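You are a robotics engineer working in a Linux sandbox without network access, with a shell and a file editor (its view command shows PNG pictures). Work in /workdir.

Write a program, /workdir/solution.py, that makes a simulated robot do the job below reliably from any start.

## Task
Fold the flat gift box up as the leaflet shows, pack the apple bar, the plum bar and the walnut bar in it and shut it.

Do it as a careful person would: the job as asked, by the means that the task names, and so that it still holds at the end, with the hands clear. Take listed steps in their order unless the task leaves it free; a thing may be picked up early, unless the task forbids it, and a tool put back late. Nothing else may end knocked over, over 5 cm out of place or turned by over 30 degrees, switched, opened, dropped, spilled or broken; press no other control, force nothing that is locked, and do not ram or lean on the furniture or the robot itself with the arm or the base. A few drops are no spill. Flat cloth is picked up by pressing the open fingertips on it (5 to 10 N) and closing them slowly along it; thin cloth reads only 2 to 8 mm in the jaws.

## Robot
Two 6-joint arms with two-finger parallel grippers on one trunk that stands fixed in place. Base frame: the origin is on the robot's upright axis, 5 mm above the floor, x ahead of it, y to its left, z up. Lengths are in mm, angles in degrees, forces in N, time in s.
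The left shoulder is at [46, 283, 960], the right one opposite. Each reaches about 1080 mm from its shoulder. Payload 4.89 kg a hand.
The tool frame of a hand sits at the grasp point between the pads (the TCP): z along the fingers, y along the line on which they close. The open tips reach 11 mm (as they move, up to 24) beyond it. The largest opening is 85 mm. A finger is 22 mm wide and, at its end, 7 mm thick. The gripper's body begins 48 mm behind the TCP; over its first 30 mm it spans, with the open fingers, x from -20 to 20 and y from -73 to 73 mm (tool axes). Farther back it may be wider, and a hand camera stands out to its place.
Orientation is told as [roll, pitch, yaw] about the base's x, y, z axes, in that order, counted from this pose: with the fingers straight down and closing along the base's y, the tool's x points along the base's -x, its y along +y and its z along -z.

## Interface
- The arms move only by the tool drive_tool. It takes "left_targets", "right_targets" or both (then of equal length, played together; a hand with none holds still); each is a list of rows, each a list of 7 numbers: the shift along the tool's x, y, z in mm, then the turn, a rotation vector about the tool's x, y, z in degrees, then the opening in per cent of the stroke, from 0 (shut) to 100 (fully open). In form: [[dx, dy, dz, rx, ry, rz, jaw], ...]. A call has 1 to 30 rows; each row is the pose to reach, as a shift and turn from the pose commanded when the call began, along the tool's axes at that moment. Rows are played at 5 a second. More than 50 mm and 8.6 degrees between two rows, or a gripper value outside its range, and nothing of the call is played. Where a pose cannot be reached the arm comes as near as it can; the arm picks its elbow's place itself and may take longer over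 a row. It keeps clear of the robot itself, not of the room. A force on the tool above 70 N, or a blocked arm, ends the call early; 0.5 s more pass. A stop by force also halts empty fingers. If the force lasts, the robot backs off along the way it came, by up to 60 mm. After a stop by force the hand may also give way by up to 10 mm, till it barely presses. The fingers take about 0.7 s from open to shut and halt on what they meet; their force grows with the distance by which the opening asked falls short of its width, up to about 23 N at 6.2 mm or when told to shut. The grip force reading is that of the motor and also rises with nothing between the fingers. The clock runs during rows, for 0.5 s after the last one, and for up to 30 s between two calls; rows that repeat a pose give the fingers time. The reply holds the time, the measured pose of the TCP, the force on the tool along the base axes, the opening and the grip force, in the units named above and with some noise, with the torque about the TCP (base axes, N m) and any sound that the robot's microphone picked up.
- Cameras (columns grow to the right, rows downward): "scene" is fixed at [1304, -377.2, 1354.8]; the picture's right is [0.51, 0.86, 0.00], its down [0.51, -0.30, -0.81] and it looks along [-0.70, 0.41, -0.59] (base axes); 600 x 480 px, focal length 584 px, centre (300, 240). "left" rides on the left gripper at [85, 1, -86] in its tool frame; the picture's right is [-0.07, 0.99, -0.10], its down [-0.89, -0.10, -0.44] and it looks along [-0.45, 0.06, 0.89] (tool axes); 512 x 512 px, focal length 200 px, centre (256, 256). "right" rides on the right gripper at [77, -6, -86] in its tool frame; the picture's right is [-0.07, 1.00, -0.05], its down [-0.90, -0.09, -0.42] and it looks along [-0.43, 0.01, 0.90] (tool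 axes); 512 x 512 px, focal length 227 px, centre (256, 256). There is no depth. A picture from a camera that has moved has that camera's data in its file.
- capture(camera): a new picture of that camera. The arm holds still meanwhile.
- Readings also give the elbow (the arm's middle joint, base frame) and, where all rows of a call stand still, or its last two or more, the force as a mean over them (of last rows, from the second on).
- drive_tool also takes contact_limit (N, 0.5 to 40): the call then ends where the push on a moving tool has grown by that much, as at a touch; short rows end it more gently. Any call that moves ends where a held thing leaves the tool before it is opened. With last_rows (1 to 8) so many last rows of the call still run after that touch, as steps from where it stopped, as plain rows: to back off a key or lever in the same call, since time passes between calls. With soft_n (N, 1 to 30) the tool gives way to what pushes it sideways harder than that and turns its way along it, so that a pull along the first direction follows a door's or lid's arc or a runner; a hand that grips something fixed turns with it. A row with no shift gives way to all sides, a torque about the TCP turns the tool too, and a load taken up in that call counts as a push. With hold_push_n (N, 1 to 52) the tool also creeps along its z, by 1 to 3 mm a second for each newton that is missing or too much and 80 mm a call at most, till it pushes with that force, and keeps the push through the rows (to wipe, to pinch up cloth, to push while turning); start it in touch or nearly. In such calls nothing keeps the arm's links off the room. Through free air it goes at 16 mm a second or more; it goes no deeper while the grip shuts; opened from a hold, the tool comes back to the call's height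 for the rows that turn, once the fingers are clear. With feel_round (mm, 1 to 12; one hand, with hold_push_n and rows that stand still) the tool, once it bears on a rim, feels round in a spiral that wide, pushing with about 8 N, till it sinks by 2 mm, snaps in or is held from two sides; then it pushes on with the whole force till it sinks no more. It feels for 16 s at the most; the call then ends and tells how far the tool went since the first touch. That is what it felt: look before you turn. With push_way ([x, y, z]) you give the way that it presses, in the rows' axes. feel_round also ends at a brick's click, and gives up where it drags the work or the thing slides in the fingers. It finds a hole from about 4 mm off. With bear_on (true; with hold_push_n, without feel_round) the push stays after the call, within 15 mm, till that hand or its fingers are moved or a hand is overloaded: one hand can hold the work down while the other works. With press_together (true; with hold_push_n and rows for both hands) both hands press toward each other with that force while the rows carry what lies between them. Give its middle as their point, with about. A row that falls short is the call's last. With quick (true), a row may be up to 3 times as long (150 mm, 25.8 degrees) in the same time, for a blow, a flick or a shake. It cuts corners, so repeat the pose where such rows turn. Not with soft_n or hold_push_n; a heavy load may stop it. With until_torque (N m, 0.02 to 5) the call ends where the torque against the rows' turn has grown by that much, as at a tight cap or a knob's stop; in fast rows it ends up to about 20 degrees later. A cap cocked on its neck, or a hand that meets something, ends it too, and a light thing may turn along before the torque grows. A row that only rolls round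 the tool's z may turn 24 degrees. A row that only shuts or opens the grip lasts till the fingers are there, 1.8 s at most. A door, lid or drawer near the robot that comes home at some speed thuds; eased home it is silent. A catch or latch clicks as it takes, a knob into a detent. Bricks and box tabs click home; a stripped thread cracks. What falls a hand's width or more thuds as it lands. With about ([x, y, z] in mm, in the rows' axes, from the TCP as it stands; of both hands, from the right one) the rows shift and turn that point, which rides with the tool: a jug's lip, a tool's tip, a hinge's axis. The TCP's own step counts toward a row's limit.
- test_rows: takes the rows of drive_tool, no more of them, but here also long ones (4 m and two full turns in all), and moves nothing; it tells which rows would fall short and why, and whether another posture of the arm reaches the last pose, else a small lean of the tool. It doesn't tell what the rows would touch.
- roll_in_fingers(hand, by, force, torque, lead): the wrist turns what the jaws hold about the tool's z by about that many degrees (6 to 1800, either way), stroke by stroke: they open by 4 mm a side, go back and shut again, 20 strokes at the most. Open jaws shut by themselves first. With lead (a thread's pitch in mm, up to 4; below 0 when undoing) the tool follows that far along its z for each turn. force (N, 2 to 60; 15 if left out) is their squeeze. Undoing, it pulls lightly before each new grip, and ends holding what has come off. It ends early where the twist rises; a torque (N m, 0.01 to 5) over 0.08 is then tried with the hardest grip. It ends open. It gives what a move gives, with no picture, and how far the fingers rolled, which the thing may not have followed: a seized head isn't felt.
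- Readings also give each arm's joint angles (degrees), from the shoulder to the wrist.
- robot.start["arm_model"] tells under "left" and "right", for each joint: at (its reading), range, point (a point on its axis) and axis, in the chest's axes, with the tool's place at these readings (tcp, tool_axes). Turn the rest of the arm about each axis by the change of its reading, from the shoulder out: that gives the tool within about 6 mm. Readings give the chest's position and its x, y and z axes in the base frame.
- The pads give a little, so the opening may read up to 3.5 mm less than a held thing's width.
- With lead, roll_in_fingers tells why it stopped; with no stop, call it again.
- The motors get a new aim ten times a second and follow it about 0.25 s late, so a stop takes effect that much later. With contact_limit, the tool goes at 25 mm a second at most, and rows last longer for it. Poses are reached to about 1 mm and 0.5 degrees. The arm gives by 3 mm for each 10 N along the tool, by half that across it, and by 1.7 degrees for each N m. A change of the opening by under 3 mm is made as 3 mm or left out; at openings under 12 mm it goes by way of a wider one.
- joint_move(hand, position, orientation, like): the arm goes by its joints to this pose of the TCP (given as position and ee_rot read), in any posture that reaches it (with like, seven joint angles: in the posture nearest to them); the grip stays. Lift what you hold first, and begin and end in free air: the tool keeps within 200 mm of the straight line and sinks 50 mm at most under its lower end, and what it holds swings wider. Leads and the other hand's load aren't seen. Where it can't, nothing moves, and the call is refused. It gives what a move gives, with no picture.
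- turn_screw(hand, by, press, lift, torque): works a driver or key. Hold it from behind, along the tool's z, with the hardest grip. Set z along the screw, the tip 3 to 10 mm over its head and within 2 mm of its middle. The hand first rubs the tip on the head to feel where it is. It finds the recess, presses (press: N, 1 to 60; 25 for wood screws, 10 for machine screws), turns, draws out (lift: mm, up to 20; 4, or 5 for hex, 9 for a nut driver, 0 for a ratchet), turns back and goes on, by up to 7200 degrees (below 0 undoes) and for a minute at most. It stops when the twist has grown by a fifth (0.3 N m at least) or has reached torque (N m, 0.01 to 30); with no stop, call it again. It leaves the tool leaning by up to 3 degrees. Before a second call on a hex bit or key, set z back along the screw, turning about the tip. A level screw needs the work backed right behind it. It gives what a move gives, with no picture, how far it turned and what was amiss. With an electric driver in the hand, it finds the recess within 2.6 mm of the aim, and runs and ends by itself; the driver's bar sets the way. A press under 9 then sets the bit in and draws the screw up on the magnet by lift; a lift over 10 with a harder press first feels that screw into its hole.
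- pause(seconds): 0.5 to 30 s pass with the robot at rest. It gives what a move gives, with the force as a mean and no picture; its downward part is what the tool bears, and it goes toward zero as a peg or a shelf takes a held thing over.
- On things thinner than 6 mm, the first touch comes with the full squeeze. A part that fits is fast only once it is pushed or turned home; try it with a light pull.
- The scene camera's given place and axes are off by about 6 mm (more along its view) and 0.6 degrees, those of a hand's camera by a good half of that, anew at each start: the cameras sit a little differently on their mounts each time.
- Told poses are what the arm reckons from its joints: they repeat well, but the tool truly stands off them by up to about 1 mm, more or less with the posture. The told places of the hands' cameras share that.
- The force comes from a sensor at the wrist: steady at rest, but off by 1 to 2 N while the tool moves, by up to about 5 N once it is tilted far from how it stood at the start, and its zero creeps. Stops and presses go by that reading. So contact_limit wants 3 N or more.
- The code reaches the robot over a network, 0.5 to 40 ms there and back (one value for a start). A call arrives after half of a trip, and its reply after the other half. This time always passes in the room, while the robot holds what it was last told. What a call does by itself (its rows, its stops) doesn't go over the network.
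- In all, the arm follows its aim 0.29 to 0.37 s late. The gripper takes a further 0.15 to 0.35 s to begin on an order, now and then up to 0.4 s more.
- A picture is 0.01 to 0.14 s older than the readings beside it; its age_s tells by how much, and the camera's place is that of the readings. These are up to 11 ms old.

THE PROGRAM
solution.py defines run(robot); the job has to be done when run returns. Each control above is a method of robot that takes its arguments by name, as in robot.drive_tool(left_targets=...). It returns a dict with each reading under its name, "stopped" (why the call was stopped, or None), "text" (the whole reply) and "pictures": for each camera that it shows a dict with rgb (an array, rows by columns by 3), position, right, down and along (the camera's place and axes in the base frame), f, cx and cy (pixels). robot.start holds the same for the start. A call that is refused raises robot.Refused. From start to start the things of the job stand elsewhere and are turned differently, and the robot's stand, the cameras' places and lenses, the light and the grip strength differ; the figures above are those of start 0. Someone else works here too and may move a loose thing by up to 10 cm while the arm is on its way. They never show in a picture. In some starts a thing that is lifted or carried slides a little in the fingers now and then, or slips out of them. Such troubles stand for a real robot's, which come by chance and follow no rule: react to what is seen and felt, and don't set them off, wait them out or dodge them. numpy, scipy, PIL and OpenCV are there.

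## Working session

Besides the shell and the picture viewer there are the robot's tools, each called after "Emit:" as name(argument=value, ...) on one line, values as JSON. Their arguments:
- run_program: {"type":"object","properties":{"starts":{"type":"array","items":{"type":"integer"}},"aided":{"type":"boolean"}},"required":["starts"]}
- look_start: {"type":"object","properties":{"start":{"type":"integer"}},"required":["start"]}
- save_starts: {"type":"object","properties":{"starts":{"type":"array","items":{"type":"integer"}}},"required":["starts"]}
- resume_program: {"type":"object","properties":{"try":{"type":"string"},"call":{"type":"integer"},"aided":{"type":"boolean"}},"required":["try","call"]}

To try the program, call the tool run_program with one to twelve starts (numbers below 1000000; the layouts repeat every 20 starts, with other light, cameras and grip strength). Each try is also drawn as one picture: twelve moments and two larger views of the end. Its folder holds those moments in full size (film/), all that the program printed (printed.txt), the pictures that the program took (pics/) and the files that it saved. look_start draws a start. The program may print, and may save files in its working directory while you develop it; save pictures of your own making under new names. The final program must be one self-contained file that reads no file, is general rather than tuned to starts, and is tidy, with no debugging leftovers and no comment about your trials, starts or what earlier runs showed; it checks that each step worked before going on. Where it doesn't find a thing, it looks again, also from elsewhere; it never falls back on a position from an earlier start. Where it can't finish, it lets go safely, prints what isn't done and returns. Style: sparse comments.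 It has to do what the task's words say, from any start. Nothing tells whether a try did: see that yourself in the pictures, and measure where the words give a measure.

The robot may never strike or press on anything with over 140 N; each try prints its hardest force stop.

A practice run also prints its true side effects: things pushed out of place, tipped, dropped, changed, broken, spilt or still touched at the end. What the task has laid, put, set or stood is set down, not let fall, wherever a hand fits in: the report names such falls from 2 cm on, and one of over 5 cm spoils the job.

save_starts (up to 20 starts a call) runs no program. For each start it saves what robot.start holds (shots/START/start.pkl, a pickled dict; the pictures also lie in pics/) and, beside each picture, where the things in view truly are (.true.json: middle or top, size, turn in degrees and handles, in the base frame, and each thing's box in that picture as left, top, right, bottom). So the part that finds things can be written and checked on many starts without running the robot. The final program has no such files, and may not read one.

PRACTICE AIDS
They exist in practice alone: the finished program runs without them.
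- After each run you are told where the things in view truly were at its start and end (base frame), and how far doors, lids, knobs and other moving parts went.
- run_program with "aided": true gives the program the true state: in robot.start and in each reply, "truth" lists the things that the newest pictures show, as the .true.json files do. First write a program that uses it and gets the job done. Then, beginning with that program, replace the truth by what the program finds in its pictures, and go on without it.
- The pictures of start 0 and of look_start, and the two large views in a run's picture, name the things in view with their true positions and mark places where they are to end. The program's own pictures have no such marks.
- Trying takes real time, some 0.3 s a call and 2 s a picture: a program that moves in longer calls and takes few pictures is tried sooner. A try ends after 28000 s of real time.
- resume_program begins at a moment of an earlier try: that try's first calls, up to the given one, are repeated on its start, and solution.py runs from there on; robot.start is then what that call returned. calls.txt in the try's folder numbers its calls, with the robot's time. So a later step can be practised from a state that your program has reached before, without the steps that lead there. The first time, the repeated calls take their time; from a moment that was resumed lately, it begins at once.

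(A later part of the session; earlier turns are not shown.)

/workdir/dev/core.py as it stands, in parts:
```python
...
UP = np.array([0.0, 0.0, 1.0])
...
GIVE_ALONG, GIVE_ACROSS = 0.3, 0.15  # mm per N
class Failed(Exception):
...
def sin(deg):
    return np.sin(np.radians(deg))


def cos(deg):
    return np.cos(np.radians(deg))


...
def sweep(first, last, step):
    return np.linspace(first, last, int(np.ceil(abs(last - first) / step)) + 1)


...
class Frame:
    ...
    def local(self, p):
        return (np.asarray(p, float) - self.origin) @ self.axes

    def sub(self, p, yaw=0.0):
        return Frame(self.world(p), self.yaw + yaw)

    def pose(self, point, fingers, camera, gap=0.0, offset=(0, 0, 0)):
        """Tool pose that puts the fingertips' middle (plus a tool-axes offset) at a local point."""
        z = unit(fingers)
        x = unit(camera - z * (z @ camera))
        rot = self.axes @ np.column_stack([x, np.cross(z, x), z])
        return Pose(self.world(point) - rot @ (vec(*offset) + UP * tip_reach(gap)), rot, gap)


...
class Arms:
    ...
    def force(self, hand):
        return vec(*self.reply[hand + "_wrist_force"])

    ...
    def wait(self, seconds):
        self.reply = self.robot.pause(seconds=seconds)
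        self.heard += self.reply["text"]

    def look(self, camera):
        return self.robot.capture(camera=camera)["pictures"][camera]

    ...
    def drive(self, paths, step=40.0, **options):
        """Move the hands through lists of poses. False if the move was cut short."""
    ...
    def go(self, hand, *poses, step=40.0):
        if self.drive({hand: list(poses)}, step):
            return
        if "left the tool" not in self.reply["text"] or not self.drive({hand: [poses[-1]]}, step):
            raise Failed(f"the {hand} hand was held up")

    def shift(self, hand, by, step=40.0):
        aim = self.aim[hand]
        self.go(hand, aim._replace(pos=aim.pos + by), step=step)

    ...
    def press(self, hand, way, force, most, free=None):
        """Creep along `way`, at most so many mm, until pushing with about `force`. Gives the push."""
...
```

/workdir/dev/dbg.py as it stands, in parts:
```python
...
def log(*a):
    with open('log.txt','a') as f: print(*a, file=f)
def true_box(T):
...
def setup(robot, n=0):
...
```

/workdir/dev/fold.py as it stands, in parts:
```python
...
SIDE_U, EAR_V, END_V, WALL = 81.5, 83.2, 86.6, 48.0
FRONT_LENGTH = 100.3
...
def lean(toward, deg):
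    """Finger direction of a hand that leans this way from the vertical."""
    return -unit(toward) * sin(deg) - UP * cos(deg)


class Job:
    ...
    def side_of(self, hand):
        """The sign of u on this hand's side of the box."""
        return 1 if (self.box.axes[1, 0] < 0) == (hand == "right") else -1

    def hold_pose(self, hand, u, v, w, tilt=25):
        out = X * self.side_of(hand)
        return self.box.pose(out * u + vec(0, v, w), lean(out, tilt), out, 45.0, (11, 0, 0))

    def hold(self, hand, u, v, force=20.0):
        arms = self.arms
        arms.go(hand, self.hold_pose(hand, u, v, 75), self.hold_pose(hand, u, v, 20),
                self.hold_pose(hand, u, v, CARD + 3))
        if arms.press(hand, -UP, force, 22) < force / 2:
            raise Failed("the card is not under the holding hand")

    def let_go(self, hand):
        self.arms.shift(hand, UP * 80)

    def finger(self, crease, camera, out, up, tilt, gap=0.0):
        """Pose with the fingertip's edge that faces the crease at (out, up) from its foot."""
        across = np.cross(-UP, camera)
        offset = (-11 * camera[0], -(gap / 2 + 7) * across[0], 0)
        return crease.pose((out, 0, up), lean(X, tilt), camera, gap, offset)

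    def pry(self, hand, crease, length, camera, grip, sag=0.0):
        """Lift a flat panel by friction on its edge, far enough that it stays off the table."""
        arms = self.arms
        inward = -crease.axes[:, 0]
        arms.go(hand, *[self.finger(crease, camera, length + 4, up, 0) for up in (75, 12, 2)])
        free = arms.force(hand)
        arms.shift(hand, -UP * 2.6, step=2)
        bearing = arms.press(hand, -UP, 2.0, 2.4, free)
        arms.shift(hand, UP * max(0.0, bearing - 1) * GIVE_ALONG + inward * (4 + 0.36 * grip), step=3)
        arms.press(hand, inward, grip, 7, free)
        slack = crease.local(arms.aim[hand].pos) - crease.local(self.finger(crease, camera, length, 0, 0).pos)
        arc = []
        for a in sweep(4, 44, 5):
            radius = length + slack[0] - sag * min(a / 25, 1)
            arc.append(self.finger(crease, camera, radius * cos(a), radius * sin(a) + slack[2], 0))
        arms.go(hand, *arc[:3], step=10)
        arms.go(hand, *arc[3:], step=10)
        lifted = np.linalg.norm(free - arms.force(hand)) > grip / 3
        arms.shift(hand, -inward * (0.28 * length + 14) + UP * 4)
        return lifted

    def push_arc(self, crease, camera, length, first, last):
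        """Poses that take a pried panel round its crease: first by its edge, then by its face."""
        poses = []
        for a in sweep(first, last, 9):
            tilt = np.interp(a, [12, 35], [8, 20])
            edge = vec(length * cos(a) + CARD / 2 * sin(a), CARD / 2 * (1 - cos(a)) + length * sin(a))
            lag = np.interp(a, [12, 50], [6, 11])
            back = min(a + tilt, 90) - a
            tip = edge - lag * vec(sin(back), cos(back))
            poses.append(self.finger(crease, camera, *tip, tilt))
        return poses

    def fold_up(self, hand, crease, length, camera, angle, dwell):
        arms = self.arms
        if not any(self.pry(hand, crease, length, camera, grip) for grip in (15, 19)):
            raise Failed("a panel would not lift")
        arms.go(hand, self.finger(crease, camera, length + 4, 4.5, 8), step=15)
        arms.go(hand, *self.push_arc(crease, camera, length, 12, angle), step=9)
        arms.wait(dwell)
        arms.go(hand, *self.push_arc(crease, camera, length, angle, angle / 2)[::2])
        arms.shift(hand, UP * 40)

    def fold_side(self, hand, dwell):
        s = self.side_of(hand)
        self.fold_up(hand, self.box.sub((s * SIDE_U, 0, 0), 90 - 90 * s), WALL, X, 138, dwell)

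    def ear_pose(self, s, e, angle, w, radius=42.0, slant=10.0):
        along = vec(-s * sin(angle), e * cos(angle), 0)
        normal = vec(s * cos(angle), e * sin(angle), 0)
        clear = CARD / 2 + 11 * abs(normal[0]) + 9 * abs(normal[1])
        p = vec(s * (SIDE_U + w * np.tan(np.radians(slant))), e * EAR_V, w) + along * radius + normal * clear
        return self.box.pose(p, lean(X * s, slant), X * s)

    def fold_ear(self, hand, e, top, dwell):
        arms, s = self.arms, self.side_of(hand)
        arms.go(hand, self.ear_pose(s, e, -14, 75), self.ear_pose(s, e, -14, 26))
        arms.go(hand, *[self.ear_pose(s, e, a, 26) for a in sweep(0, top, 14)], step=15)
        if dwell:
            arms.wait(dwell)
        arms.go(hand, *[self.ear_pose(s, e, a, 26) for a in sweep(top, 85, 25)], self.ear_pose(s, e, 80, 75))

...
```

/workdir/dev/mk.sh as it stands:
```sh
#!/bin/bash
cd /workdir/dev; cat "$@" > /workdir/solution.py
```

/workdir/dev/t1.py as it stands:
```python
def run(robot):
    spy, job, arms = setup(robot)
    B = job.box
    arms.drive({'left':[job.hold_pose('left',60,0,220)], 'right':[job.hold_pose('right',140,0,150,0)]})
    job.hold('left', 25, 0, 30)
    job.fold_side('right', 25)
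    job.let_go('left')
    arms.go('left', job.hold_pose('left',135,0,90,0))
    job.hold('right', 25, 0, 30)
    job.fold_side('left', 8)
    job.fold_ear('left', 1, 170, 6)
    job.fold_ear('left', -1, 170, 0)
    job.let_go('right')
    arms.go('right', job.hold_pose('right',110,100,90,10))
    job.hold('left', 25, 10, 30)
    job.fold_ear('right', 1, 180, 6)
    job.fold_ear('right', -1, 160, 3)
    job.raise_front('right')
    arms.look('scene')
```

Emit:
run_program(starts=[0,20,40], aided=true)

```text
start 0: the program crashed; ended at 170 s after 71 calls; force stops 0; side effects: orchard box is still touched; picture: runs/013_start0/film.png
truly, at the start (base frame, mm): flat gift box middle [617.0, -68.0, 737.0], turned -83.0 degrees; apple bar middle [508.0, 120.0, 743.0], turned 124.0 degrees; flat gift box inside top [618.0, -68.0, 738.0], turned -83.0 degrees; plum bar middle [918.0, 180.0, 743.0], turned -153.0 degrees; walnut bar middle [662.0, 180.0, 743.0], turned -14.0 degrees; flat gift box right side middle [629.0, -173.0, 737.0], turned to 0.0 degrees (shut 90.0, open 0.0); flat gift box right front ear middle [517.0, -186.0, 737.0], turned to -0.0 degrees (shut 90.0, open 0.0); leaflet middle [653.0, 361.0, 868.0], turned 11.0 degrees; flat gift box right back ear middle [738.0, -160.0, 737.0], turned to 0.0 degrees (shut 90.0, open 0.0); flat gift box front wall middle [507.0, -81.0, 737.0], turned to -0.0 degrees (shut 90.0, open 0.0); flat gift box wall top middle [480.0, -84.0, 737.0], turned to -0.0 degrees (shut 90.0, open 0.0); flat gift box inner wall middle [453.0, -87.0, 737.0], turned to 0.0 degrees (shut 90.0, open 0.0); flat gift box back wall middle [727.0, -55.0, 737.0], turned to -0.0 degrees (shut 90.0, open 0.0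); flat gift box right lid wing middle [846.0, -138.0, 737.0], turned to 0.0 degrees (shut 90.0, open 0.0); flat gift box left side middle [605.0, 37.0, 737.0], turned to 0.0 degrees (shut 90.0, open 0.0); flat gift box left front ear middle [493.0, 24.0, 737.0], turned to -0.0 degrees (shut 90.0, open 0.0)
truly, at the end (base frame, mm): flat gift box middle [620.0, -69.0, 737.0], turned -83.0 degrees; apple bar middle [508.0, 120.0, 743.0], turned 124.0 degrees; flat gift box inside top [621.0, -69.0, 738.0], turned -83.0 degrees; plum bar middle [918.0, 180.0, 743.0], turned -153.0 degrees; walnut bar middle [662.0, 180.0, 743.0], turned -14.0 degrees; flat gift box left side middle [609.0, 19.0, 760.0], turned to 71.8 degrees (shut 90.0, open 0.0); flat gift box left back ear middle [691.0, 3.0, 768.0], turned to 98.6 degrees (shut 90.0, open 0.0); flat gift box inner wall middle [456.0, -88.0, 748.0], turned to -0.1 degrees (shut 90.0, open 0.0); flat gift box left front ear middle [528.0, -18.0, 769.0], turned to 85.2 degrees (shut 90.0, open 0.0); flat gift box wall top middle [483.0, -85.0, 743.0], turned to 5.3 degrees (shut 90.0, open 0.0); flat gift box back wall middle [730.0, -56.0, 737.0], turned to 0.0 degrees (shut 90.0, open 0.0); flat gift box right back ear middle [704.0, -122.0, 767.0], turned to 102.3 degrees (shut 90.0, open 0.0); flat gift box right side middle [630.0, -156.0, 760.0], turned to 74.5 degrees (shut 90.0, open 0.0); flat gift box front wall middle [510.0, -82.0, 739.0], turned to 6.3 degrees (shut 90.0, open 0.0); flat gift box right front ear middle [543.0, -138.0, 768.0], turned to 88.7 degrees (shut 90.0, open 0.0); flat gift box lid middle [834.0, -44.0, 737.0], turned to -0.0 degrees (shut 90.0, open 0.0)
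truly, parts that move: flat gift box right side turns from 90 (shut) to 0 (open) degrees: 0 at the start, 0 to 134.3 on the way, 74.5 at the end; flat gift box right front ear turns from 90 (shut) to 0 (open) degrees: -0 at the start, -0.6 to 155.2 on the way, 88.7 at the end; flat gift box right back ear turns from 90 (shut) to 0 (open) degrees: 0 at the start, -0.3 to 172 on the way, 102.3 at the end; flat gift box front wall turns from 90 (shut) to 0 (open) degrees: -0 at the start, -0 to 25.8 on the way, 6.3 at the end; flat gift box wall top turns from 90 (shut) to 0 (open) degrees: -0 at the start, -0 to 21.4 on the way, 5.3 at the end; flat gift box inner wall turns from 90 (shut) to 0 (open) degrees: 0 at the start, -1.6 to 13.6 on the way, -0.1 at the end; flat gift box back wall turns from 90 (shut) to 0 (open) degrees: -0 at the start, -0 to -0 on the way, 0 at the end; flat gift box right lid wing turns from 90 (shut) to 0 (open) degrees: 0 at the start, 0 to 0 on the way, 0 at the end
Traceback (most recent call last):
  File "solution.py", line 376, in run
    job.raise_front('right')
    ~~~~~~~~~~~~~~~^^^^^^^^^
  File "solution.py", line 285, in raise_front
    raise Failed("the front wall would not lift")
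<run_path>.Failed: the front wall would not lift

start 20: the program ran to its end; ended at 180 s after 86 calls; force stops 0; side effects: orchard box is still touched; picture: runs/013_start20/film.png
truly, at the start (base frame, mm): flat gift box middle [617.0, -68.0, 737.0], turned -83.0 degrees; apple bar middle [508.0, 120.0, 743.0], turned 124.0 degrees; flat gift box inside top [618.0, -68.0, 738.0], turned -83.0 degrees; plum bar middle [918.0, 180.0, 743.0], turned -153.0 degrees; walnut bar middle [662.0, 180.0, 743.0], turned -14.0 degrees; leaflet middle [653.0, 361.0, 868.0], turned 11.0 degrees; flat gift box right front ear middle [517.0, -186.0, 737.0], turned to -0.0 degrees (shut 90.0, open 0.0); flat gift box right side middle [629.0, -173.0, 737.0], turned to 0.0 degrees (shut 90.0, open 0.0); flat gift box right back ear middle [738.0, -160.0, 737.0], turned to 0.0 degrees (shut 90.0, open 0.0); flat gift box front wall middle [507.0, -81.0, 737.0], turned to -0.0 degrees (shut 90.0, open 0.0); flat gift box wall top middle [480.0, -84.0, 737.0], turned to -0.0 degrees (shut 90.0, open 0.0); flat gift box inner wall middle [453.0, -87.0, 737.0], turned to 0.0 degrees (shut 90.0, open 0.0); flat gift box back wall middle [727.0, -55.0, 737.0], turned to -0.0 degrees (shut 90.0, open 0.0); flat gift box right lid wing middle [846.0, -138.0, 737.0], turned to 0.0 degrees (shut 90.0, open 0.0); flat gift box left front ear middle [493.0, 24.0, 737.0], turned to -0.0 degrees (shut 90.0, open 0.0); flat gift box left side middle [605.0, 37.0, 737.0], turned to 0.0 degrees (shut 90.0, open 0.0)
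truly, at the end (base frame, mm): flat gift box middle [620.0, -68.0, 737.0], turned -83.0 degrees; apple bar middle [508.0, 120.0, 743.0], turned 124.0 degrees; flat gift box inside top [621.0, -67.0, 738.0], turned -83.0 degrees; plum bar middle [918.0, 180.0, 743.0], turned -153.0 degrees; walnut bar middle [662.0, 180.0, 743.0], turned -14.0 degrees; flat gift box left side middle [609.0, 21.0, 760.0], turned to 71.9 degrees (shut 90.0, open 0.0); flat gift box left back ear middle [691.0, 5.0, 768.0], turned to 98.3 degrees (shut 90.0, open 0.0); flat gift box right front ear middle [543.0, -137.0, 768.0], turned to 89.2 degrees (shut 90.0, open 0.0); flat gift box left front ear middle [528.0, -16.0, 769.0], turned to 85.3 degrees (shut 90.0, open 0.0); flat gift box front wall middle [510.0, -80.0, 741.0], turned to 9.0 degrees (shut 90.0, open 0.0); flat gift box wall top middle [483.0, -83.0, 746.0], turned to 13.9 degrees (shut 90.0, open 0.0); flat gift box inner wall middle [458.0, -86.0, 756.0], turned to -1.1 degrees (shut 90.0, open 0.0); flat gift box back wall middle [730.0, -55.0, 737.0], turned to 0.0 degrees (shut 90.0, open 0.0); flat gift box right back ear middle [704.0, -121.0, 767.0], turned to 102.2 degrees (shut 90.0, open 0.0); flat gift box right side middle [630.0, -155.0, 760.0], turned to 73.5 degrees (shut 90.0, open 0.0); flat gift box lid middle [834.0, -43.0, 737.0], turned to -0.0 degrees (shut 90.0, open 0.0)
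truly, parts that move: flat gift box right front ear turns from 90 (shut) to 0 (open) degrees: -0 at the start, -0.3 to 157.4 on the way, 89.2 at the end; flat gift box right side turns from 90 (shut) to 0 (open) degrees: 0 at the start, 0 to 133.8 on the way, 73.5 at the end; flat gift box right back ear turns from 90 (shut) to 0 (open) degrees: 0 at the start, 0 to 172 on the way, 102.2 at the end; flat gift box front wall turns from 90 (shut) to 0 (open) degrees: -0 at the start, -0 to 26 on the way, 9 at the end; flat gift box wall top turns from 90 (shut) to 0 (open) degrees: -0 at the start, -0 to 20.4 on the way, 13.9 at the end; flat gift box inner wall turns from 90 (shut) to 0 (open) degrees: 0 at the start, -1.5 to 13.6 on the way, -1.1 at the end; flat gift box back wall turns from 90 (shut) to 0 (open) degrees: -0 at the start, -0 to -0 on the way, 0 at the end; flat gift box right lid wing turns from 90 (shut) to 0 (open) degrees: 0 at the start, 0 to 0 on the way, 0 at the end

start 40: the program crashed; ended at 131 s after 53 calls; force stops 1, the hardest at 70 N; side effects: orchard box is still touched; orchard box right front ear is still touched; picture: runs/013_start40/film.png
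truly, at the start (base frame, mm): flat gift box middle [617.0, -68.0, 737.0], turned -83.0 degrees; apple bar middle [508.0, 120.0, 743.0], turned 124.0 degrees; flat gift box inside top [618.0, -68.0, 738.0], turned -83.0 degrees; plum bar middle [918.0, 180.0, 743.0], turned -153.0 degrees; walnut bar middle [662.0, 180.0, 743.0], turned -14.0 degrees; leaflet middle [653.0, 361.0, 868.0], turned 11.0 degrees; flat gift box right front ear middle [517.0, -186.0, 737.0], turned to -0.0 degrees (shut 90.0, open 0.0); flat gift box front wall middle [507.0, -81.0, 737.0], turned to -0.0 degrees (shut 90.0, open 0.0); flat gift box right side middle [629.0, -173.0, 737.0], turned to 0.0 degrees (shut 90.0, open 0.0); flat gift box wall top middle [480.0, -84.0, 737.0], turned to -0.0 degrees (shut 90.0, open 0.0); flat gift box inner wall middle [453.0, -87.0, 737.0], turned to 0.0 degrees (shut 90.0, open 0.0); flat gift box left front ear middle [493.0, 24.0, 737.0], turned to -0.0 degrees (shut 90.0, open 0.0); flat gift box right back ear middle [738.0, -160.0, 737.0], turned to 0.0 degrees (shut 90.0, open 0.0); flat gift box left side middle [605.0, 37.0, 737.0], turned to 0.0 degrees (shut 90.0, open 0.0); flat gift box left back ear middle [714.0, 49.0, 737.0], turned to 0.0 degrees (shut 90.0, open 0.0); flat gift box back wall middle [727.0, -55.0, 737.0], turned to -0.0 degrees (shut 90.0, open 0.0)
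truly, at the end (base frame, mm): flat gift box middle [619.0, -68.0, 737.0], turned -83.0 degrees; apple bar middle [508.0, 120.0, 743.0], turned 124.0 degrees; flat gift box inside top [620.0, -68.0, 738.0], turned -83.0 degrees; plum bar middle [918.0, 180.0, 743.0], turned -153.0 degrees; walnut bar middle [662.0, 180.0, 743.0], turned -14.0 degrees; flat gift box right front ear middle [518.0, -173.0, 758.0], turned to -1.3 degrees (shut 90.0, open 0.0); flat gift box left side middle [608.0, 20.0, 760.0], turned to 71.6 degrees (shut 90.0, open 0.0); flat gift box left back ear middle [690.0, 4.0, 768.0], turned to 99.0 degrees (shut 90.0, open 0.0); flat gift box left front ear middle [527.0, -17.0, 769.0], turned to 85.6 degrees (shut 90.0, open 0.0); flat gift box back wall middle [729.0, -56.0, 737.0], turned to 0.0 degrees (shut 90.0, open 0.0); flat gift box right back ear middle [703.0, -128.0, 770.0], turned to 102.3 degrees (shut 90.0, open 0.0); flat gift box right side middle [629.0, -160.0, 758.0], turned to 63.5 degrees (shut 90.0, open 0.0); flat gift box front wall middle [509.0, -81.0, 737.0], turned to 0.1 degrees (shut 90.0, open 0.0); flat gift box wall top middle [481.0, -84.0, 737.0], turned to -0.0 degrees (shut 90.0, open 0.0); flat gift box inner wall middle [455.0, -87.0, 737.0], turned to -0.0 degrees (shut 90.0, open 0.0); flat gift box lid middle [834.0, -44.0, 737.0], turned to -0.0 degrees (shut 90.0, open 0.0)
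truly, parts that move: flat gift box right front ear turns from 90 (shut) to 0 (open) degrees: -0 at the start, -1.3 to -0 on the way, -1.3 at the end; flat gift box front wall turns from 90 (shut) to 0 (open) degrees: -0 at the start, -0 to 0.1 on the way, 0.1 at the end; flat gift box right side turns from 90 (shut) to 0 (open) degrees: 0 at the start, 0 to 134 on the way, 63.5 at the end; flat gift box wall top turns from 90 (shut) to 0 (open) degrees: -0 at the start, -0 to -0 on the way, -0 at the end; flat gift box inner wall turns from 90 (shut) to 0 (open) degrees: 0 at the start, 0 to 0 on the way, -0 at the end; flat gift box left front ear turns from 90 (shut) to 0 (open) degrees: -0 at the start, -0 to 167.1 on the way, 85.6 at the end; flat gift box right back ear turns from 90 (shut) to 0 (open) degrees: 0 at the start, 0 to 172 on the way, 102.3 at the end; flat gift box left side turns from 90 (shut) to 0 (open) degrees: 0 at the start, 0 to 133.4 on the way, 71.6 at the end
Traceback (most recent call last):
  File "solution.py", line 375, in run
    job.fold_ear('right', -1, 160, 3)
    ~~~~~~~~~~~~^^^^^^^^^^^^^^^^^^^^^
  File "solution.py", line 274, in fold_ear
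    arms.go(hand, self.ear_pose(s, e, -14, 75), self.ear_pose(s, e, -14, 26))
    ~~~~~~~^^^^^^^^^^^^^^^^^^^^^^^^^^^^^^^^^^^^^^^^^^^^^^^^^^^^^^^^^^^^^^^^^^
  File "solution.py", line 154, in go
    raise Failed(f"the {hand} hand was held up")
<run_path>.Failed: the right hand was held up
```

```bash
cd /workdir; ls runs | tail -3; cat runs/013*/log.txt | cut -c1-170
```

```text
013_start0
013_start20
013_start40
1 run 3s l(-49.9,-0.2,224.4) F(-1.5,-0.0,0.0) g45 r(128.5,0.1,150.0) F(0.0,0.1,0.4) g45 | B(0,0,2,0d)
2 hold 5s l(-15.1,-0.3,10.5) F(-1.1,0.1,0.2) g45 |
3 hold 7s l(-15.1,0.1,7.1) F(-0.7,-1.7,14.4) g46 |
4 hold 9s l(-15.1,0.3,7.0) F(-2.1,-4.7,26.6) g47 |
5 pry 10s r(144.1,-0.6,2.2) F(-0.1,-0.2,0.6) |
6 pry 12s r(144.8,-0.5,0.2) F(-1.2,-1.3,2.1) |
7 pry 13s r(144.8,-0.0,0.1) F(-0.2,-1.1,4.4) |
8 pry 15s r(140.4,0.6,0.0) F(11.9,-0.7,4.7) |
9 pry 16s r(139.1,1.0,8.2) F(12.0,0.5,-2.0) | RS=10
10 pry 18s r(129.2,1.0,30.5) F(14.4,0.9,5.6) | RS=39
11 pry 20s r(151.1,0.3,33.8) F(-0.4,0.1,-0.8) | RS=14
12 fold_up 22s r(144.8,0.0,2.9) F(-0.1,-0.2,0.3) |
13 fold_up 26s r(66.4,0.5,25.0) F(1.6,0.1,4.6) | RS=134
14 fold_up 51s l(-15.8,0.9,6.9) F(-3.7,-3.7,26.6) g47 r(66.4,0.5,24.8) F(1.9,0.4,4.3) |
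15 fold_up 53s r(106.7,-0.4,31.5) F(-0.4,-0.9,0.0) | RS=80
16 fold_up 54s r(106.8,-0.1,71.0) F(-0.0,-0.9,0.0) |
17 let_go 56s l(-15.5,-0.4,74.0) F(-1.2,-0.2,-0.3) g46 | stopped in row 2 (left hand): the held thing left the tool; the commanded pose is now the measured one
18 let_go 56s l(-15.4,-0.4,73.9) F(-1.4,-0.3,0.0) g46 |
19 run 58s l(-124.2,0.2,90.3) F(-0.2,-0.4,-0.4) g46 |
20 hold 61s r(15.2,-0.1,10.5) F(0.2,-0.5,0.5) g45 |
21 hold 62s r(15.0,0.6,7.0) F(-1.6,-1.3,16.2) g46 |
22 hold 64s r(15.0,0.7,6.8) F(-1.9,-4.3,28.4) g47 |
23 pry 66s l(-144.2,0.1,2.4) F(-0.4,0.1,-0.5) |
24 pry 68s l(-144.4,-0.7,-0.1) F(-0.4,-0.3,-0.1) |
25 pry 68s l(-144.0,-0.3,-0.2) F(-1.5,-0.2,1.2) |
26 pry 70s l(-140.6,0.0,0.1) F(-14.2,-1.4,4.5) |
27 pry 71s l(-139.2,0.2,7.3) F(-13.9,0.9,-1.6) | LS=9
28 pry 73s l(-128.4,0.2,30.5) F(-15.8,0.3,5.7) | LS=39
29 pry 74s l(-150.3,-0.4,32.5) F(-0.3,-0.5,0.0) | LS=14
30 fold_up 76s l(-143.7,0.2,2.8) F(-0.6,-0.4,0.0) |
31 fold_up 80s l(-65.5,0.5,25.7) F(-3.2,-0.9,3.2) | LS=133
32 fold_up 88s l(-65.3,0.6,25.4) F(-2.6,-0.7,2.7) r(17.5,1.2,6.8) F(2.8,-4.2,28.2) g48 |
33 fold_up 90s l(-105.7,0.4,31.7) F(-1.0,-0.2,-0.3) | LS=79
34 fold_up 91s l(-106.5,-0.0,71.6) F(-1.2,0.0,-0.9) |
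35 fold_ear 93s l(-109.4,120.4,26.1) F(-0.6,0.1,0.0) |
36 fold_ear 96s l(-64.5,44.6,26.4) F(-0.3,0.2,-0.3) | LBE=167 LS=72
37 fold_ear 103s l(-64.3,44.4,26.0) F(-0.2,0.0,-0.1) r(17.3,1.3,6.8) F(2.1,-4.0,28.3) g48 |
38 fold_ear 105s l(-54.6,102.7,75.2) F(-1.0,-0.4,-0.6) | LBE=99
39 fold_ear 108s l(-109.9,-120.6,25.6) F(-1.2,-0.2,0.2) |
40 fold_ear 111s l(-64.5,-44.7,26.1) F(-0.3,-0.8,-0.2) | B(1,2,2,0d) LFE=166
41 fold_ear 113s l(-55.3,-102.5,74.7) F(-1.0,-0.5,-0.6) | LFE=85
42 let_go 114s r(15.4,-0.2,74.5) F(-0.3,-1.4,-0.2) g44 | stopped in row 2 (right hand): the held thing left the tool; the commanded pose is now the measured one
43 let_go 115s r(15.4,-0.2,74.8) F(-0.2,-1.3,-0.2) g44 |
44 run 117s r(98.9,100.1,92.0) F(-0.2,-0.2,-0.1) g44 |
45 hold 120s l(-15.1,10.0,11.1) F(-0.9,-0.3,-0.4) g45 |
46 hold 121s l(-15.3,10.6,7.0) F(-2.6,-2.4,14.1) g46 |
47 hold 123s l(-15.3,11.0,6.9) F(-3.5,-2.8,26.2) g48 |
48 fold_ear 125s r(110.1,120.0,26.4) F(-0.7,-0.5,0.1) |
49 fold_ear 129s r(73.1,41.4,26.0) F(-1.4,-0.7,0.8) | RBE=172 RS=66
50 fold_ear 136s l(-15.0,11.0,6.9) F(-3.2,-2.2,26.0) g47 r(73.3,41.6,25.9) F(-1.0,-0.6,0.8) |
51 fold_ear 138s r(55.3,103.0,74.5) F(-0.2,-0.2,0.1) | RBE=102
52 fold_ear 140s r(116.3,-119.7,38.3) F(19.3,-7.2,34.5) | RS=61
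53 fold_ear 144s r(57.4,-49.2,25.5) F(-0.6,-1.1,0.2) | RFE=155 RS=75
54 fold_ear 147s l(-15.0,11.0,6.9) F(-3.6,-2.2,25.8) g47 r(57.8,-48.9,25.8) F(-0.7,-0.8,0.1) | RS=74
55 fold_ear 149s r(55.4,-102.6,74.1) F(-0.5,-0.8,-0.4) | RFE=89
56 pry 151s r(0.0,-197.9,1.5) F(0.1,-0.0,0.7) |
57 pry 152s r(0.5,-197.9,-0.2) F(1.3,0.9,2.3) |
58 pry 153s r(0.3,-197.9,-0.2) F(3.6,-0.7,5.6) |
59 pry 154s r(-0.2,-191.2,-0.2) F(1.1,-3.5,2.7) |
60 pry 155s r(0.2,-190.8,-0.2) F(0.5,-8.5,4.1) |
61 pry 157s r(-0.1,-187.6,20.9) F(0.6,-7.2,0.4) | IW=6 WT=6 FW=6
62 pry 158s r(-0.1,-160.2,63.8) F(-0.3,-0.5,0.1) | IW=-2 WT=2 FW=0
63 pry 160s r(0.3,-202.5,68.1) F(0.5,-0.1,0.0) |
64 pry 161s r(-0.2,-197.7,1.8) F(0.2,-0.2,0.7) |
65 pry 162s r(0.1,-197.8,-0.2) F(0.3,0.5,1.7) |
66 pry 163s r(0.1,-197.9,-0.2) F(0.6,-0.2,5.1) |
67 pry 164s r(0.3,-190.9,-0.1) F(1.8,-6.0,2.5) |
68 pry 165s r(0.4,-190.7,-0.1) F(0.5,-9.9,4.0) |
69 pry 167s r(0.4,-186.5,20.9) F(-0.0,-8.5,0.4) | IW=7 WT=12 FW=3
70 pry 169s r(0.3,-160.6,62.9) F(1.4,-3.9,1.1) | IW=14 WT=21 FW=26
71 pry 170s r(0.6,-201.2,66.4) F(-0.6,-0.5,-0.3) | IW=-0 WT=5 FW=6
1 run 3s l(-50.5,-0.8,224.6) F(0.4,0.7,1.3) g45 r(129.2,0.3,150.1) F(-0.8,-0.9,-0.5) g45 | B(0,0,2,0d)
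2 hold 5s l(-14.7,-0.6,10.6) F(0.7,-0.6,2.4) g45 |
3 hold 8s l(-15.3,0.7,7.2) F(-1.6,-1.5,16.0) g46 |
4 hold 9s l(-15.3,0.9,7.1) F(-1.1,-3.1,28.0) g46 |
5 pry 10s r(144.4,-0.6,2.7) F(-0.5,-0.8,0.1) |
6 pry 12s r(144.3,-0.1,-0.3) F(-0.5,-0.5,0.8) |
7 pry 12s r(144.3,-0.3,-0.3) F(-0.3,0.3,1.5) |
8 pry 13s r(144.2,-0.4,-0.4) F(-0.4,-2.6,4.8) |
9 pry 15s r(139.8,-0.4,-0.3) F(12.8,-0.6,2.1) |
10 pry 16s r(138.5,-0.1,8.6) F(13.4,-0.2,-1.7) | RS=10
11 pry 18s r(122.7,-0.2,28.8) F(-0.6,-0.6,-0.4) | RS=0
12 pry 19s r(149.6,-0.5,32.4) F(-1.1,-0.5,-0.2) |
13 pry 21s r(143.7,-0.3,2.3) F(-0.6,-0.2,-0.6) |
14 pry 22s r(143.6,0.1,-0.1) F(-0.2,-0.9,0.2) |
15 pry 24s r(143.6,-0.1,-0.4) F(-0.0,-0.3,4.0) |
16 pry 25s r(139.2,-0.4,-0.2) F(15.8,-1.4,2.5) |
17 pry 26s r(137.8,-0.2,8.0) F(13.1,-1.0,-1.6) | RS=10
18 pry 28s r(128.0,-0.1,30.2) F(15.5,-0.6,6.1) | B(-2,0,2,0d) RS=39
19 pry 29s r(148.8,-0.1,31.7) F(-0.7,-0.4,-0.2) | RS=14
20 fold_up 30s r(143.8,0.4,2.8) F(-0.1,0.4,0.2) |
21 fold_up 34s r(66.0,0.4,25.5) F(1.8,-0.4,4.2) | RS=133
22 fold_up 59s l(-16.1,1.3,7.3) F(-3.5,-2.1,27.7) g46 r(65.9,0.5,25.0) F(1.5,0.1,3.3) | RS=134
23 fold_up 61s r(106.2,-0.1,31.0) F(-0.4,-0.3,-0.7) | RS=80
24 fold_up 62s r(106.5,-0.2,70.8) F(-0.2,-0.6,-0.9) |
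25 let_go 63s l(-15.3,-0.6,73.3) F(0.9,-0.1,1.2) g45 | stopped in row 2 (left hand): the held thing left the tool; the commanded pose is now the measured one
26 let_go 64s l(-15.2,-0.4,73.5) F(0.9,0.2,1.2) g45 |
27 run 65s l(-123.4,-0.0,90.8) F(-0.4,0.0,0.9) g45 |
28 hold 68s r(15.0,0.6,11.0) F(-0.0,0.7,-0.6) g45 |
29 hold 70s r(15.0,0.7,7.1) F(-0.6,-3.3,15.4) g46 |
30 hold 71s r(15.0,1.0,6.9) F(-0.2,-2.5,25.0) g46 |
31 pry 72s l(-144.6,-0.1,2.4) F(-0.7,-0.2,2.0) |
32 pry 73s l(-144.6,-0.0,-0.1) F(-0.8,-0.3,1.7) |
33 pry 74s l(-144.6,-0.2,-0.2) F(-0.5,0.6,3.5) |
34 pry 75s l(-144.7,-0.3,-0.2) F(-1.1,0.6,5.8) |
35 pry 77s l(-140.8,0.1,0.2) F(-15.7,-0.2,5.1) |
36 pry 78s l(-139.2,0.4,6.8) F(-13.9,0.5,-0.7) | B(0,0,2,0d) LS=8
37 pry 80s l(-129.1,0.4,30.2) F(-16.9,0.9,6.7) | LS=38
38 pry 81s l(-150.0,-0.1,32.7) F(0.5,0.3,1.2) | LS=14
39 fold_up 82s l(-144.0,-0.0,3.5) F(-0.1,-0.5,1.4) |
40 fold_up 86s l(-65.7,0.3,26.2) F(-1.6,-0.1,4.9) | LS=133
41 fold_up 94s l(-65.5,0.3,25.9) F(-1.2,0.2,4.5) r(17.0,1.5,6.6) F(4.6,-2.0,25.2) g46 |
42 fold_up 96s l(-106.6,-0.2,32.4) F(0.9,-0.1,1.9) | LS=79
43 fold_up 97s l(-106.9,-0.1,71.8) F(0.8,0.5,1.3) |
44 fold_ear 99s l(-110.3,120.3,27.0) F(-1.1,0.6,1.6) |
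45 fold_ear 102s l(-64.5,44.4,26.9) F(1.4,0.8,1.6) | LBE=167 LS=72
46 fold_ear 109s l(-64.4,44.3,26.8) F(1.2,0.8,1.9) r(16.7,1.5,6.6) F(3.3,-2.1,25.2) g46 |
47 fold_ear 111s l(-55.4,102.1,75.4) F(0.7,0.2,0.8) | LBE=98
48 fold_ear 113s l(-110.6,-120.9,26.8) F(-0.3,-0.6,1.6) |
49 fold_ear 117s l(-65.2,-44.5,26.7) F(0.9,-0.5,0.3) | LFE=166
50 fold_ear 119s l(-55.8,-102.3,75.3) F(0.6,-0.6,1.1) | LFE=85
51 let_go 120s r(15.0,0.6,74.4) F(-0.3,0.4,-0.9) g45 | stopped in row 2 (right hand): the held thing left the tool; the commanded pose is now the measured one
52 let_go 121s r(14.9,0.6,74.5) F(-0.2,0.3,-0.6) g45 |
53 run 122s r(99.9,99.7,92.3) F(-1.0,-0.3,-0.5) g45 |
54 hold 124s l(-14.8,9.4,11.1) F(0.7,0.9,1.8) g46 |
55 hold 126s l(-14.8,10.5,7.4) F(-0.5,-3.1,17.0) g46 |
56 hold 127s l(-14.7,10.7,7.2) F(-0.3,-3.2,28.8) g46 |
57 fold_ear 129s r(110.2,119.4,26.9) F(0.0,0.1,-0.2) |
58 fold_ear 134s r(73.1,40.8,26.2) F(-1.5,-0.3,0.1) | RBE=172 RS=64
59 fold_ear 140s l(-14.6,10.9,7.2) F(-0.1,-2.6,28.7) g46 r(73.1,40.8,26.1) F(-1.5,0.2,0.2) |
60 fold_ear 142s r(55.9,102.6,75.3) F(-0.6,-0.2,-1.1) | RBE=102
61 fold_ear 145s r(116.1,-120.9,37.4) F(18.3,-8.5,30.8) | RS=59
62 fold_ear 148s r(57.7,-48.9,25.6) F(-1.3,-0.7,-0.6) | RFE=157 RS=75
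63 fold_ear 151s l(-14.7,11.1,7.2) F(-0.2,-2.2,28.8) g46 r(57.7,-49.1,26.0) F(-1.3,-0.1,-0.3) | RFE=156 RS=74
64 fold_ear 153s r(55.4,-102.4,75.3) F(-0.6,-0.4,-0.8) | RFE=89
65 pry 155s r(0.2,-197.8,1.7) F(-1.0,-0.6,0.0) |
66 pry 156s r(-0.1,-197.6,-0.3) F(-1.0,-0.8,0.7) |
67 pry 157s r(-0.1,-197.6,-0.3) F(-0.2,0.8,1.7) |
68 pry 158s r(0.1,-192.1,-0.1) F(-0.5,-5.8,3.3) |
69 pry 159s r(0.2,-191.8,-0.1) F(1.0,-8.6,3.9) |
70 pry 161s r(0.1,-188.4,20.5) F(-0.9,-8.2,0.0) | IW=6 WT=7 FW=6
71 pry 163s r(-0.5,-161.1,63.8) F(-1.3,-0.9,-0.6) | IW=-2 WT=2 FW=0
72 pry 164s r(-0.1,-203.0,67.9) F(-0.6,-0.4,-0.8) |
73 pry 165s r(-0.3,-198.1,1.9) F(-0.9,-0.7,0.7) |
74 pry 166s r(-0.1,-198.1,-0.2) F(-0.2,-0.2,0.7) |
75 pry 167s r(-0.1,-197.9,-0.2) F(-1.1,-1.5,1.9) |
76 pry 168s r(-0.1,-197.8,-0.3) F(-0.4,-0.6,4.2) |
77 pry 169s r(0.4,-191.8,-0.2) F(-0.1,-6.6,4.3) |
78 pry 170s r(0.3,-191.6,-0.2) F(0.4,-11.1,4.8) |
79 pry 172s r(0.3,-186.9,20.1) F(-0.9,-9.1,0.8) | B(0,2,2,0d) IW=6 WT=10 FW=5
80 pry 173s r(0.2,-161.3,62.2) F(0.1,-5.2,1.0) | IW=14 WT=20 FW=26
81 pry 174s r(-0.0,-201.5,66.4) F(-0.0,-0.2,-0.8) | IW=-0 WT=5 FW=6
82 raise_front 176s r(-0.3,-203.8,9.0) F(-0.7,-0.3,0.4) |
83 raise_front 177s r(0.4,-173.1,45.2) F(0.4,-8.9,3.8) | IW=13 WT=20 FW=12
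84 raise_front 179s r(-0.4,-126.6,70.3) F(-0.2,-0.5,-0.2) | IW=-1 WT=14 FW=9
85 raise_front 180s r(0.0,-93.8,74.4) F(-1.3,-0.8,0.3) |
86 run cap scene |
1 run 3s l(-49.8,-0.2,225.1) F(0.6,0.3,-0.3) g45 r(129.1,-0.5,150.5) F(-0.7,-0.1,0.2) g45 | B(0,0,2,0d)
2 hold 5s l(-14.5,-0.2,10.7) F(0.7,0.0,0.2) g45 |
3 hold 6s l(-14.5,0.2,7.4) F(0.8,-0.8,13.7) g46 |
4 hold 8s l(-14.4,0.4,7.1) F(0.1,-2.9,26.1) g48 |
5 pry 9s r(144.5,-0.6,2.1) F(-0.3,0.1,0.4) |
6 pry 10s r(144.7,-0.9,-0.2) F(-0.5,0.3,0.5) |
7 pry 12s r(144.4,-0.5,-0.4) F(0.2,-1.9,4.6) |
8 pry 13s r(140.5,0.1,-0.3) F(12.2,0.1,2.2) |
9 pry 14s r(138.0,0.4,8.4) F(9.7,0.6,-2.1) | B(-2,0,2,0d) RS=10
10 pry 16s r(128.4,0.5,30.5) F(12.8,-0.6,4.3) | RS=40
11 pry 17s r(150.4,0.4,32.8) F(-0.7,0.1,-0.2) | RS=15
12 fold_up 18s r(144.4,0.2,2.7) F(-0.2,0.2,0.3) |
13 fold_up 22s r(66.0,0.2,25.2) F(2.1,0.9,3.3) | RS=133
14 fold_up 48s l(-15.7,1.0,6.8) F(-2.6,-2.6,25.6) g49 r(65.9,0.1,24.8) F(2.0,0.9,3.1) | RS=134
15 fold_up 49s r(106.5,-0.6,31.4) F(0.1,0.3,-0.2) | RS=80
16 fold_up 50s r(106.4,-0.3,71.9) F(-0.0,-0.3,-0.6) |
17 let_go 51s l(-15.2,0.3,71.4) F(0.6,0.3,-0.3) g45 | stopped in row 2 (left hand): the held thing left the tool; the commanded pose is now the measured one
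18 let_go 52s l(-15.3,0.4,73.6) F(0.4,0.3,-0.1) g45 |
19 run 53s l(-124.2,0.4,90.2) F(0.6,0.3,0.0) g45 |
20 hold 56s r(15.2,-0.6,11.5) F(0.5,0.3,-0.8) g45 |
21 hold 57s r(15.0,-0.0,6.8) F(0.2,-2.9,13.1) g46 |
22 hold 58s r(14.8,0.5,6.7) F(1.2,-3.6,26.9) g48 |
23 pry 60s l(-144.7,0.1,2.2) F(0.4,0.3,0.5) |
24 pry 61s l(-144.0,-0.4,0.0) F(0.2,0.1,0.6) |
25 pry 62s l(-144.7,-0.2,0.1) F(0.9,-0.0,2.0) |
26 pry 62s l(-144.7,-0.2,0.1) F(0.5,0.5,4.5) |
27 pry 64s l(-141.0,0.1,0.1) F(-15.2,-0.4,4.8) |
28 pry 65s l(-139.7,0.5,7.8) F(-12.9,2.6,-0.6) | LS=9
29 pry 67s l(-129.1,0.3,29.5) F(-15.6,0.7,5.6) | B(1,1,2,0d) LS=37
30 pry 68s l(-150.2,-0.6,32.8) F(0.7,0.2,0.0) | LS=13
31 fold_up 69s l(-144.4,-0.1,3.5) F(0.8,0.6,0.4) |
32 fold_up 72s l(-65.8,0.2,26.3) F(-2.2,0.1,2.9) | LS=133
33 fold_up 81s l(-65.7,0.3,26.1) F(-1.9,0.5,2.6) r(17.0,0.9,6.6) F(5.2,-2.9,25.2) g49 |
34 fold_up 83s l(-107.0,-0.6,32.1) F(1.0,0.4,-0.3) | LS=79
35 fold_up 84s l(-106.8,0.6,71.7) F(0.8,0.2,-0.2) |
36 fold_ear 86s l(-109.6,121.2,26.6) F(0.6,0.2,0.4) |
37 fold_ear 90s l(-64.5,44.9,26.0) F(1.2,0.8,0.2) | LBE=168 LS=72
38 fold_ear 96s l(-64.4,44.8,25.8) F(1.0,0.7,-0.2) r(16.7,1.0,6.6) F(4.3,-3.1,25.6) g49 |
39 fold_ear 98s l(-55.2,102.9,75.2) F(1.0,0.4,0.0) | LBE=99
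40 fold_ear 101s l(-110.1,-120.0,25.6) F(0.7,0.2,0.2) |
41 fold_ear 104s l(-64.8,-43.4,26.3) F(1.9,-0.4,0.2) | LFE=167
42 fold_ear 106s l(-55.2,-101.9,75.2) F(0.7,0.6,-0.1) | LFE=86
43 let_go 107s r(15.0,-0.7,74.6) F(-0.1,0.3,-0.2) g45 | stopped in row 2 (right hand): the held thing left the tool; the commanded pose is now the measured one
44 let_go 108s r(15.1,-0.5,74.2) F(0.2,0.4,-0.5) g45 |
45 run 110s r(99.7,100.1,92.7) F(0.2,-0.2,-0.2) g45 |
46 hold 112s l(-15.2,10.3,10.3) F(1.1,0.6,0.2) g45 |
47 hold 114s l(-15.0,10.7,7.0) F(-0.1,-1.6,16.8) g46 |
48 hold 115s l(-15.0,10.8,6.9) F(0.9,-2.4,25.6) g48 |
49 fold_ear 116s r(110.1,120.5,26.3) F(0.4,-0.0,0.2) |
50 fold_ear 120s r(74.4,41.8,26.4) F(-0.6,-0.0,0.8) | RBE=172 RS=64
51 fold_ear 127s l(-15.0,10.9,6.8) F(0.9,-2.2,25.5) g48 r(74.4,41.8,26.4) F(-0.7,0.4,0.8) |
52 fold_ear 129s r(55.8,103.2,75.5) F(0.1,0.1,0.0) | RBE=102
53 fold_ear 131s r(113.6,-120.0,40.2) F(1.1,-0.6,3.0) | RFE=-1 stops so far: 1, the hardest at 70 N stopped in row 8 (right hand): the force on the tool passed its limit 
```

```bash
cd /workdir/dev; python3 - <<'E'
s=open('fold.py').read()
a=s.index('    def pry(')
b=s.index('    def push_arc(')
s=s[:a]+'''    def pry(self, hand, crease, length, camera, grip, sag=0.0):
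        """Lift a flat panel by friction on its edge, far enough that it stays off the table."""
        arms = self.arms
        inward = -crease.axes[:, 0]
        arms.go(hand, *[self.finger(crease, camera, length + 4, up, 0) for up in (75, 12, 2)])
        free = arms.force(hand)
        arms.shift(hand, -UP * 3.0, step=2)
        bearing = arms.press(hand, -UP, 2.0, 2.4, free)
        arms.shift(hand, UP * max(0.0, bearing - 2) * GIVE_ALONG + inward * (4 + 0.4 * grip), step=3)
        arms.press(hand, inward, grip, 7, free)
        slack = crease.local(arms.aim[hand].pos) - crease.local(self.finger(crease, camera, length, 0, 0).pos)
        arc = []
        for a in sweep(4, 46, 4):
            radius = length + slack[0] - sag * min(a / 25, 1)
            arc.append(self.finger(crease, camera, radius * cos(a), radius * sin(a) + slack[2], 0))
        arms.go(hand, *arc, *arc[-1:] * 6, step=10)
        lifted = np.linalg.norm(free - arms.force(hand)) > 2.5
        arms.shift(hand, -inward * (0.3 * length + 14 + sag) + UP * 4)
        return lifted

'''+s[b:]
s=s.replace("for grip in (15, 19))","for grip in (18, 21, 21))")
a=s.index('    def fold_ear(')
s=s[:a]+'''    def fold_ear(self, hand, e, top):
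        arms, s = self.arms, self.side_of(hand)
        arms.go(hand, self.ear_pose(s, e, -30, 75), self.ear_pose(s, e, -30, 26))
        arms.go(hand, *[self.ear_pose(s, e, a, 26) for a in sweep(-10, top, 14)], step=15)
        arms.wait(3)
        arms.go(hand, *[self.ear_pose(s, e, a, 26) for a in sweep(top, top / 2, 25)], self.ear_pose(s, e, top / 2, 75))

    def fold_ears(self, hand):
        self.fold_ear(hand, 1, 163)
        self.fold_ear(hand, -1, 136)
        s = self.side_of(hand)
        crease = self.box.sub((s * SIDE_U, 0, 0), 90 - 90 * s)
        self.arms.go(hand, *[self.finger(crease, X, out, up, 12) for out, up in ((30, 75), (30, 34))])
        self.arms.go(hand, *[self.finger(crease, X, out, up, 12)
                             for out, up in ((10, 34), (1.5, 34), (1.5, 34), (1.5, 34), (20, 34), (30, 75))], step=20)

    def front_pose(self, hand, out, up, gap):
        """Upright hand whose leading pad's lower edge is at (out, up) from the front crease."""
        s = self.side_of(hand)
        return self.box.pose((0, -END_V - out - gap / 2, up), lean(X * s, 6), X * s, gap)

    def raise_front(self, hand):
        arms, s = self.arms, self.side_of(hand)
        crease = self.box.sub((0, -END_V, 0), -90)
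        if not any(self.pry(hand, crease, FRONT_LENGTH, Y * s, grip, 3.0) for grip in (13, 15, 15)):
            raise Failed("the front wall would not lift")
        path = [(124, 30), (124, 4)] + [(93 * cos(a) + 13, 93 * sin(a) - 15) for a in sweep(13, 72, 8)]
        path += [(84 * cos(a) + 13, 84 * sin(a) - 6) for a in sweep(78, 106, 8)]
        poses = [self.front_pose(hand, *p, 44.0) for p in path]
        arms.go(hand, poses[0], poses[0], poses[0], poses[0], poses[0], poses[1], step=14)
        arms.go(hand, *poses[2:6], step=14)
        arms.go(hand, *poses[6:11], step=14)
        arms.go(hand, *poses[11:14], step=14)
        arms.go(hand, *poses[14:], step=14)

    def roll_front(self, hand):
        arms = self.arms
        for p in ((-22, 65, 44), (-29, 56, 44), (-31, 49, 44), (-30, 40, 40), (-26, 30, 30), (-22, 18, 25), (-14, 14, 17), (-3.5, 14, 0)):
            arms.go(hand, *[self.front_pose(hand, *p)] * 3, step=5)
            if p[1] in (56, 40, 18): arms.look('left')


'''
open('fold.py','w').write(s)
open('t1.py','w').write('''def run(robot):
    spy, job, arms = setup(robot)
    B = job.box
    arms.drive({'left':[job.hold_pose('left',60,0,220)], 'right':[job.hold_pose('right',140,0,150,0)]})
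    try:
        job.hold('left', 25, 0, 36)
        job.fold_side('right', 6)
        job.let_go('left')
        arms.go('left', job.hold_pose('left',135,0,90,0))
        job.hold('right', 25, 0, 36)
        job.fold_side('left', 6)
        job.fold_ears('left')
        job.let_go('right')
        arms.go('right', job.hold_pose('right',110,100,90,10))
        job.hold('left', 35, 25, 30)
        job.box = true_box(spy.truth)
        job.fold_ears('right')
        job.raise_front('right')
        arms.look('left')
        job.roll_front('right')
    except Failed as e: log('FAILED', e)
    arms.look('left')
    arms.look('scene')
''')
E
cat > lg <<'E'
#!/bin/bash
# lg [first line] [run-dir suffix]
cd /workdir; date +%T; d=$(ls -d runs/*$2 | tail -1); echo $d; tail -n +${1:-1} $d/log.txt | grep -v '^[0-9]* \(hold\|let_go\) ' | sed 's/; the commanded pose is now the measured one//; s/\.[0-9]\([,)]\)/\1/g;' | cut -c1-200
E
./mk.sh core.py fold.py dbg.py t1.py
```

```text
(no output)
```

Emit:
run_program(starts=[0], aided=true)

```text
start 0: the program ran to its end; ended at 181 s after 89 calls; force stops 0; side effects: orchard box is still touched; orchard box front is still touched; orchard box inner is still touched; picture: runs/014_start0/film.png
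truly, at the start (base frame, mm): flat gift box middle [617.0, -68.0, 737.0], turned -83.0 degrees; apple bar middle [508.0, 120.0, 743.0], turned 124.0 degrees; flat gift box inside top [618.0, -68.0, 738.0], turned -83.0 degrees; plum bar middle [918.0, 180.0, 743.0], turned -153.0 degrees; walnut bar middle [662.0, 180.0, 743.0], turned -14.0 degrees; flat gift box right side middle [629.0, -173.0, 737.0], turned to 0.0 degrees (shut 90.0, open 0.0); flat gift box right front ear middle [517.0, -186.0, 737.0], turned to -0.0 degrees (shut 90.0, open 0.0); leaflet middle [653.0, 361.0, 868.0], turned 11.0 degrees; flat gift box right back ear middle [738.0, -160.0, 737.0], turned to 0.0 degrees (shut 90.0, open 0.0); flat gift box front wall middle [507.0, -81.0, 737.0], turned to -0.0 degrees (shut 90.0, open 0.0); flat gift box wall top middle [480.0, -84.0, 737.0], turned to -0.0 degrees (shut 90.0, open 0.0); flat gift box inner wall middle [453.0, -87.0, 737.0], turned to 0.0 degrees (shut 90.0, open 0.0); flat gift box back wall middle [727.0, -55.0, 737.0], turned to -0.0 degrees (shut 90.0, open 0.0); flat gift box right lid wing middle [846.0, -138.0, 737.0], turned to 0.0 degrees (shut 90.0, open 0.0); flat gift box left side middle [605.0, 37.0, 737.0], turned to 0.0 degrees (shut 90.0, open 0.0); flat gift box left front ear middle [493.0, 24.0, 737.0], turned to -0.0 degrees (shut 90.0, open 0.0)
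truly, at the end (base frame, mm): flat gift box middle [622.0, -69.0, 737.0], turned -83.0 degrees; apple bar middle [508.0, 120.0, 743.0], turned 124.0 degrees; flat gift box inside top [624.0, -69.0, 738.0], turned -83.0 degrees; plum bar middle [918.0, 180.0, 743.0], turned -153.0 degrees; walnut bar middle [662.0, 180.0, 743.0], turned -14.0 degrees; flat gift box wall top middle [527.0, -81.0, 784.0], turned to 85.8 degrees (shut 90.0, open 0.0); flat gift box inner wall middle [554.0, -78.0, 789.0], turned to 9.3 degrees (shut 90.0, open 0.0); flat gift box front wall middle [530.0, -80.0, 760.0], turned to 75.4 degrees (shut 90.0, open 0.0); flat gift box left side middle [612.0, 14.0, 761.0], turned to 85.5 degrees (shut 90.0, open 0.0); flat gift box right front ear middle [548.0, -133.0, 763.0], turned to 94.3 degrees (shut 90.0, open 0.0); flat gift box left front ear middle [535.0, -25.0, 763.0], turned to 94.9 degrees (shut 90.0, open 0.0); flat gift box left back ear middle [697.0, -3.0, 763.0], turned to 91.1 degrees (shut 90.0, open 0.0); flat gift box back wall middle [732.0, -56.0, 737.0], turned to 0.0 degrees (shut 90.0, open 0.0); flat gift box right back ear middle [711.0, -115.0, 763.0], turned to 91.1 degrees (shut 90.0, open 0.0); flat gift box right side middle [632.0, -152.0, 761.0], turned to 85.6 degrees (shut 90.0, open 0.0); flat gift box lid middle [837.0, -43.0, 737.0], turned to -0.0 degrees (shut 90.0, open 0.0)
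truly, parts that move: flat gift box right side turns from 90 (shut) to 0 (open) degrees: 0 at the start, 0 to 134.2 on the way, 85.6 at the end; flat gift box right front ear turns from 90 (shut) to 0 (open) degrees: -0 at the start, -0.1 to 134.6 on the way, 94.3 at the end; flat gift box right back ear turns from 90 (shut) to 0 (open) degrees: 0 at the start, -0.1 to 159.3 on the way, 91.1 at the end; flat gift box front wall turns from 90 (shut) to 0 (open) degrees: -0 at the start, -0 to 93.6 on the way, 75.4 at the end; flat gift box wall top turns from 90 (shut) to 0 (open) degrees: -0 at the start, -0 to 85.8 on the way, 85.8 at the end; flat gift box inner wall turns from 90 (shut) to 0 (open) degrees: 0 at the start, -1.5 to 13.5 on the way, 9.3 at the end; flat gift box back wall turns from 90 (shut) to 0 (open) degrees: -0 at the start, -0 to -0 on the way, 0 at the end; flat gift box right lid wing turns from 90 (shut) to 0 (open) degrees: 0 at the start, 0 to 0 on the way, 0 at the end
```

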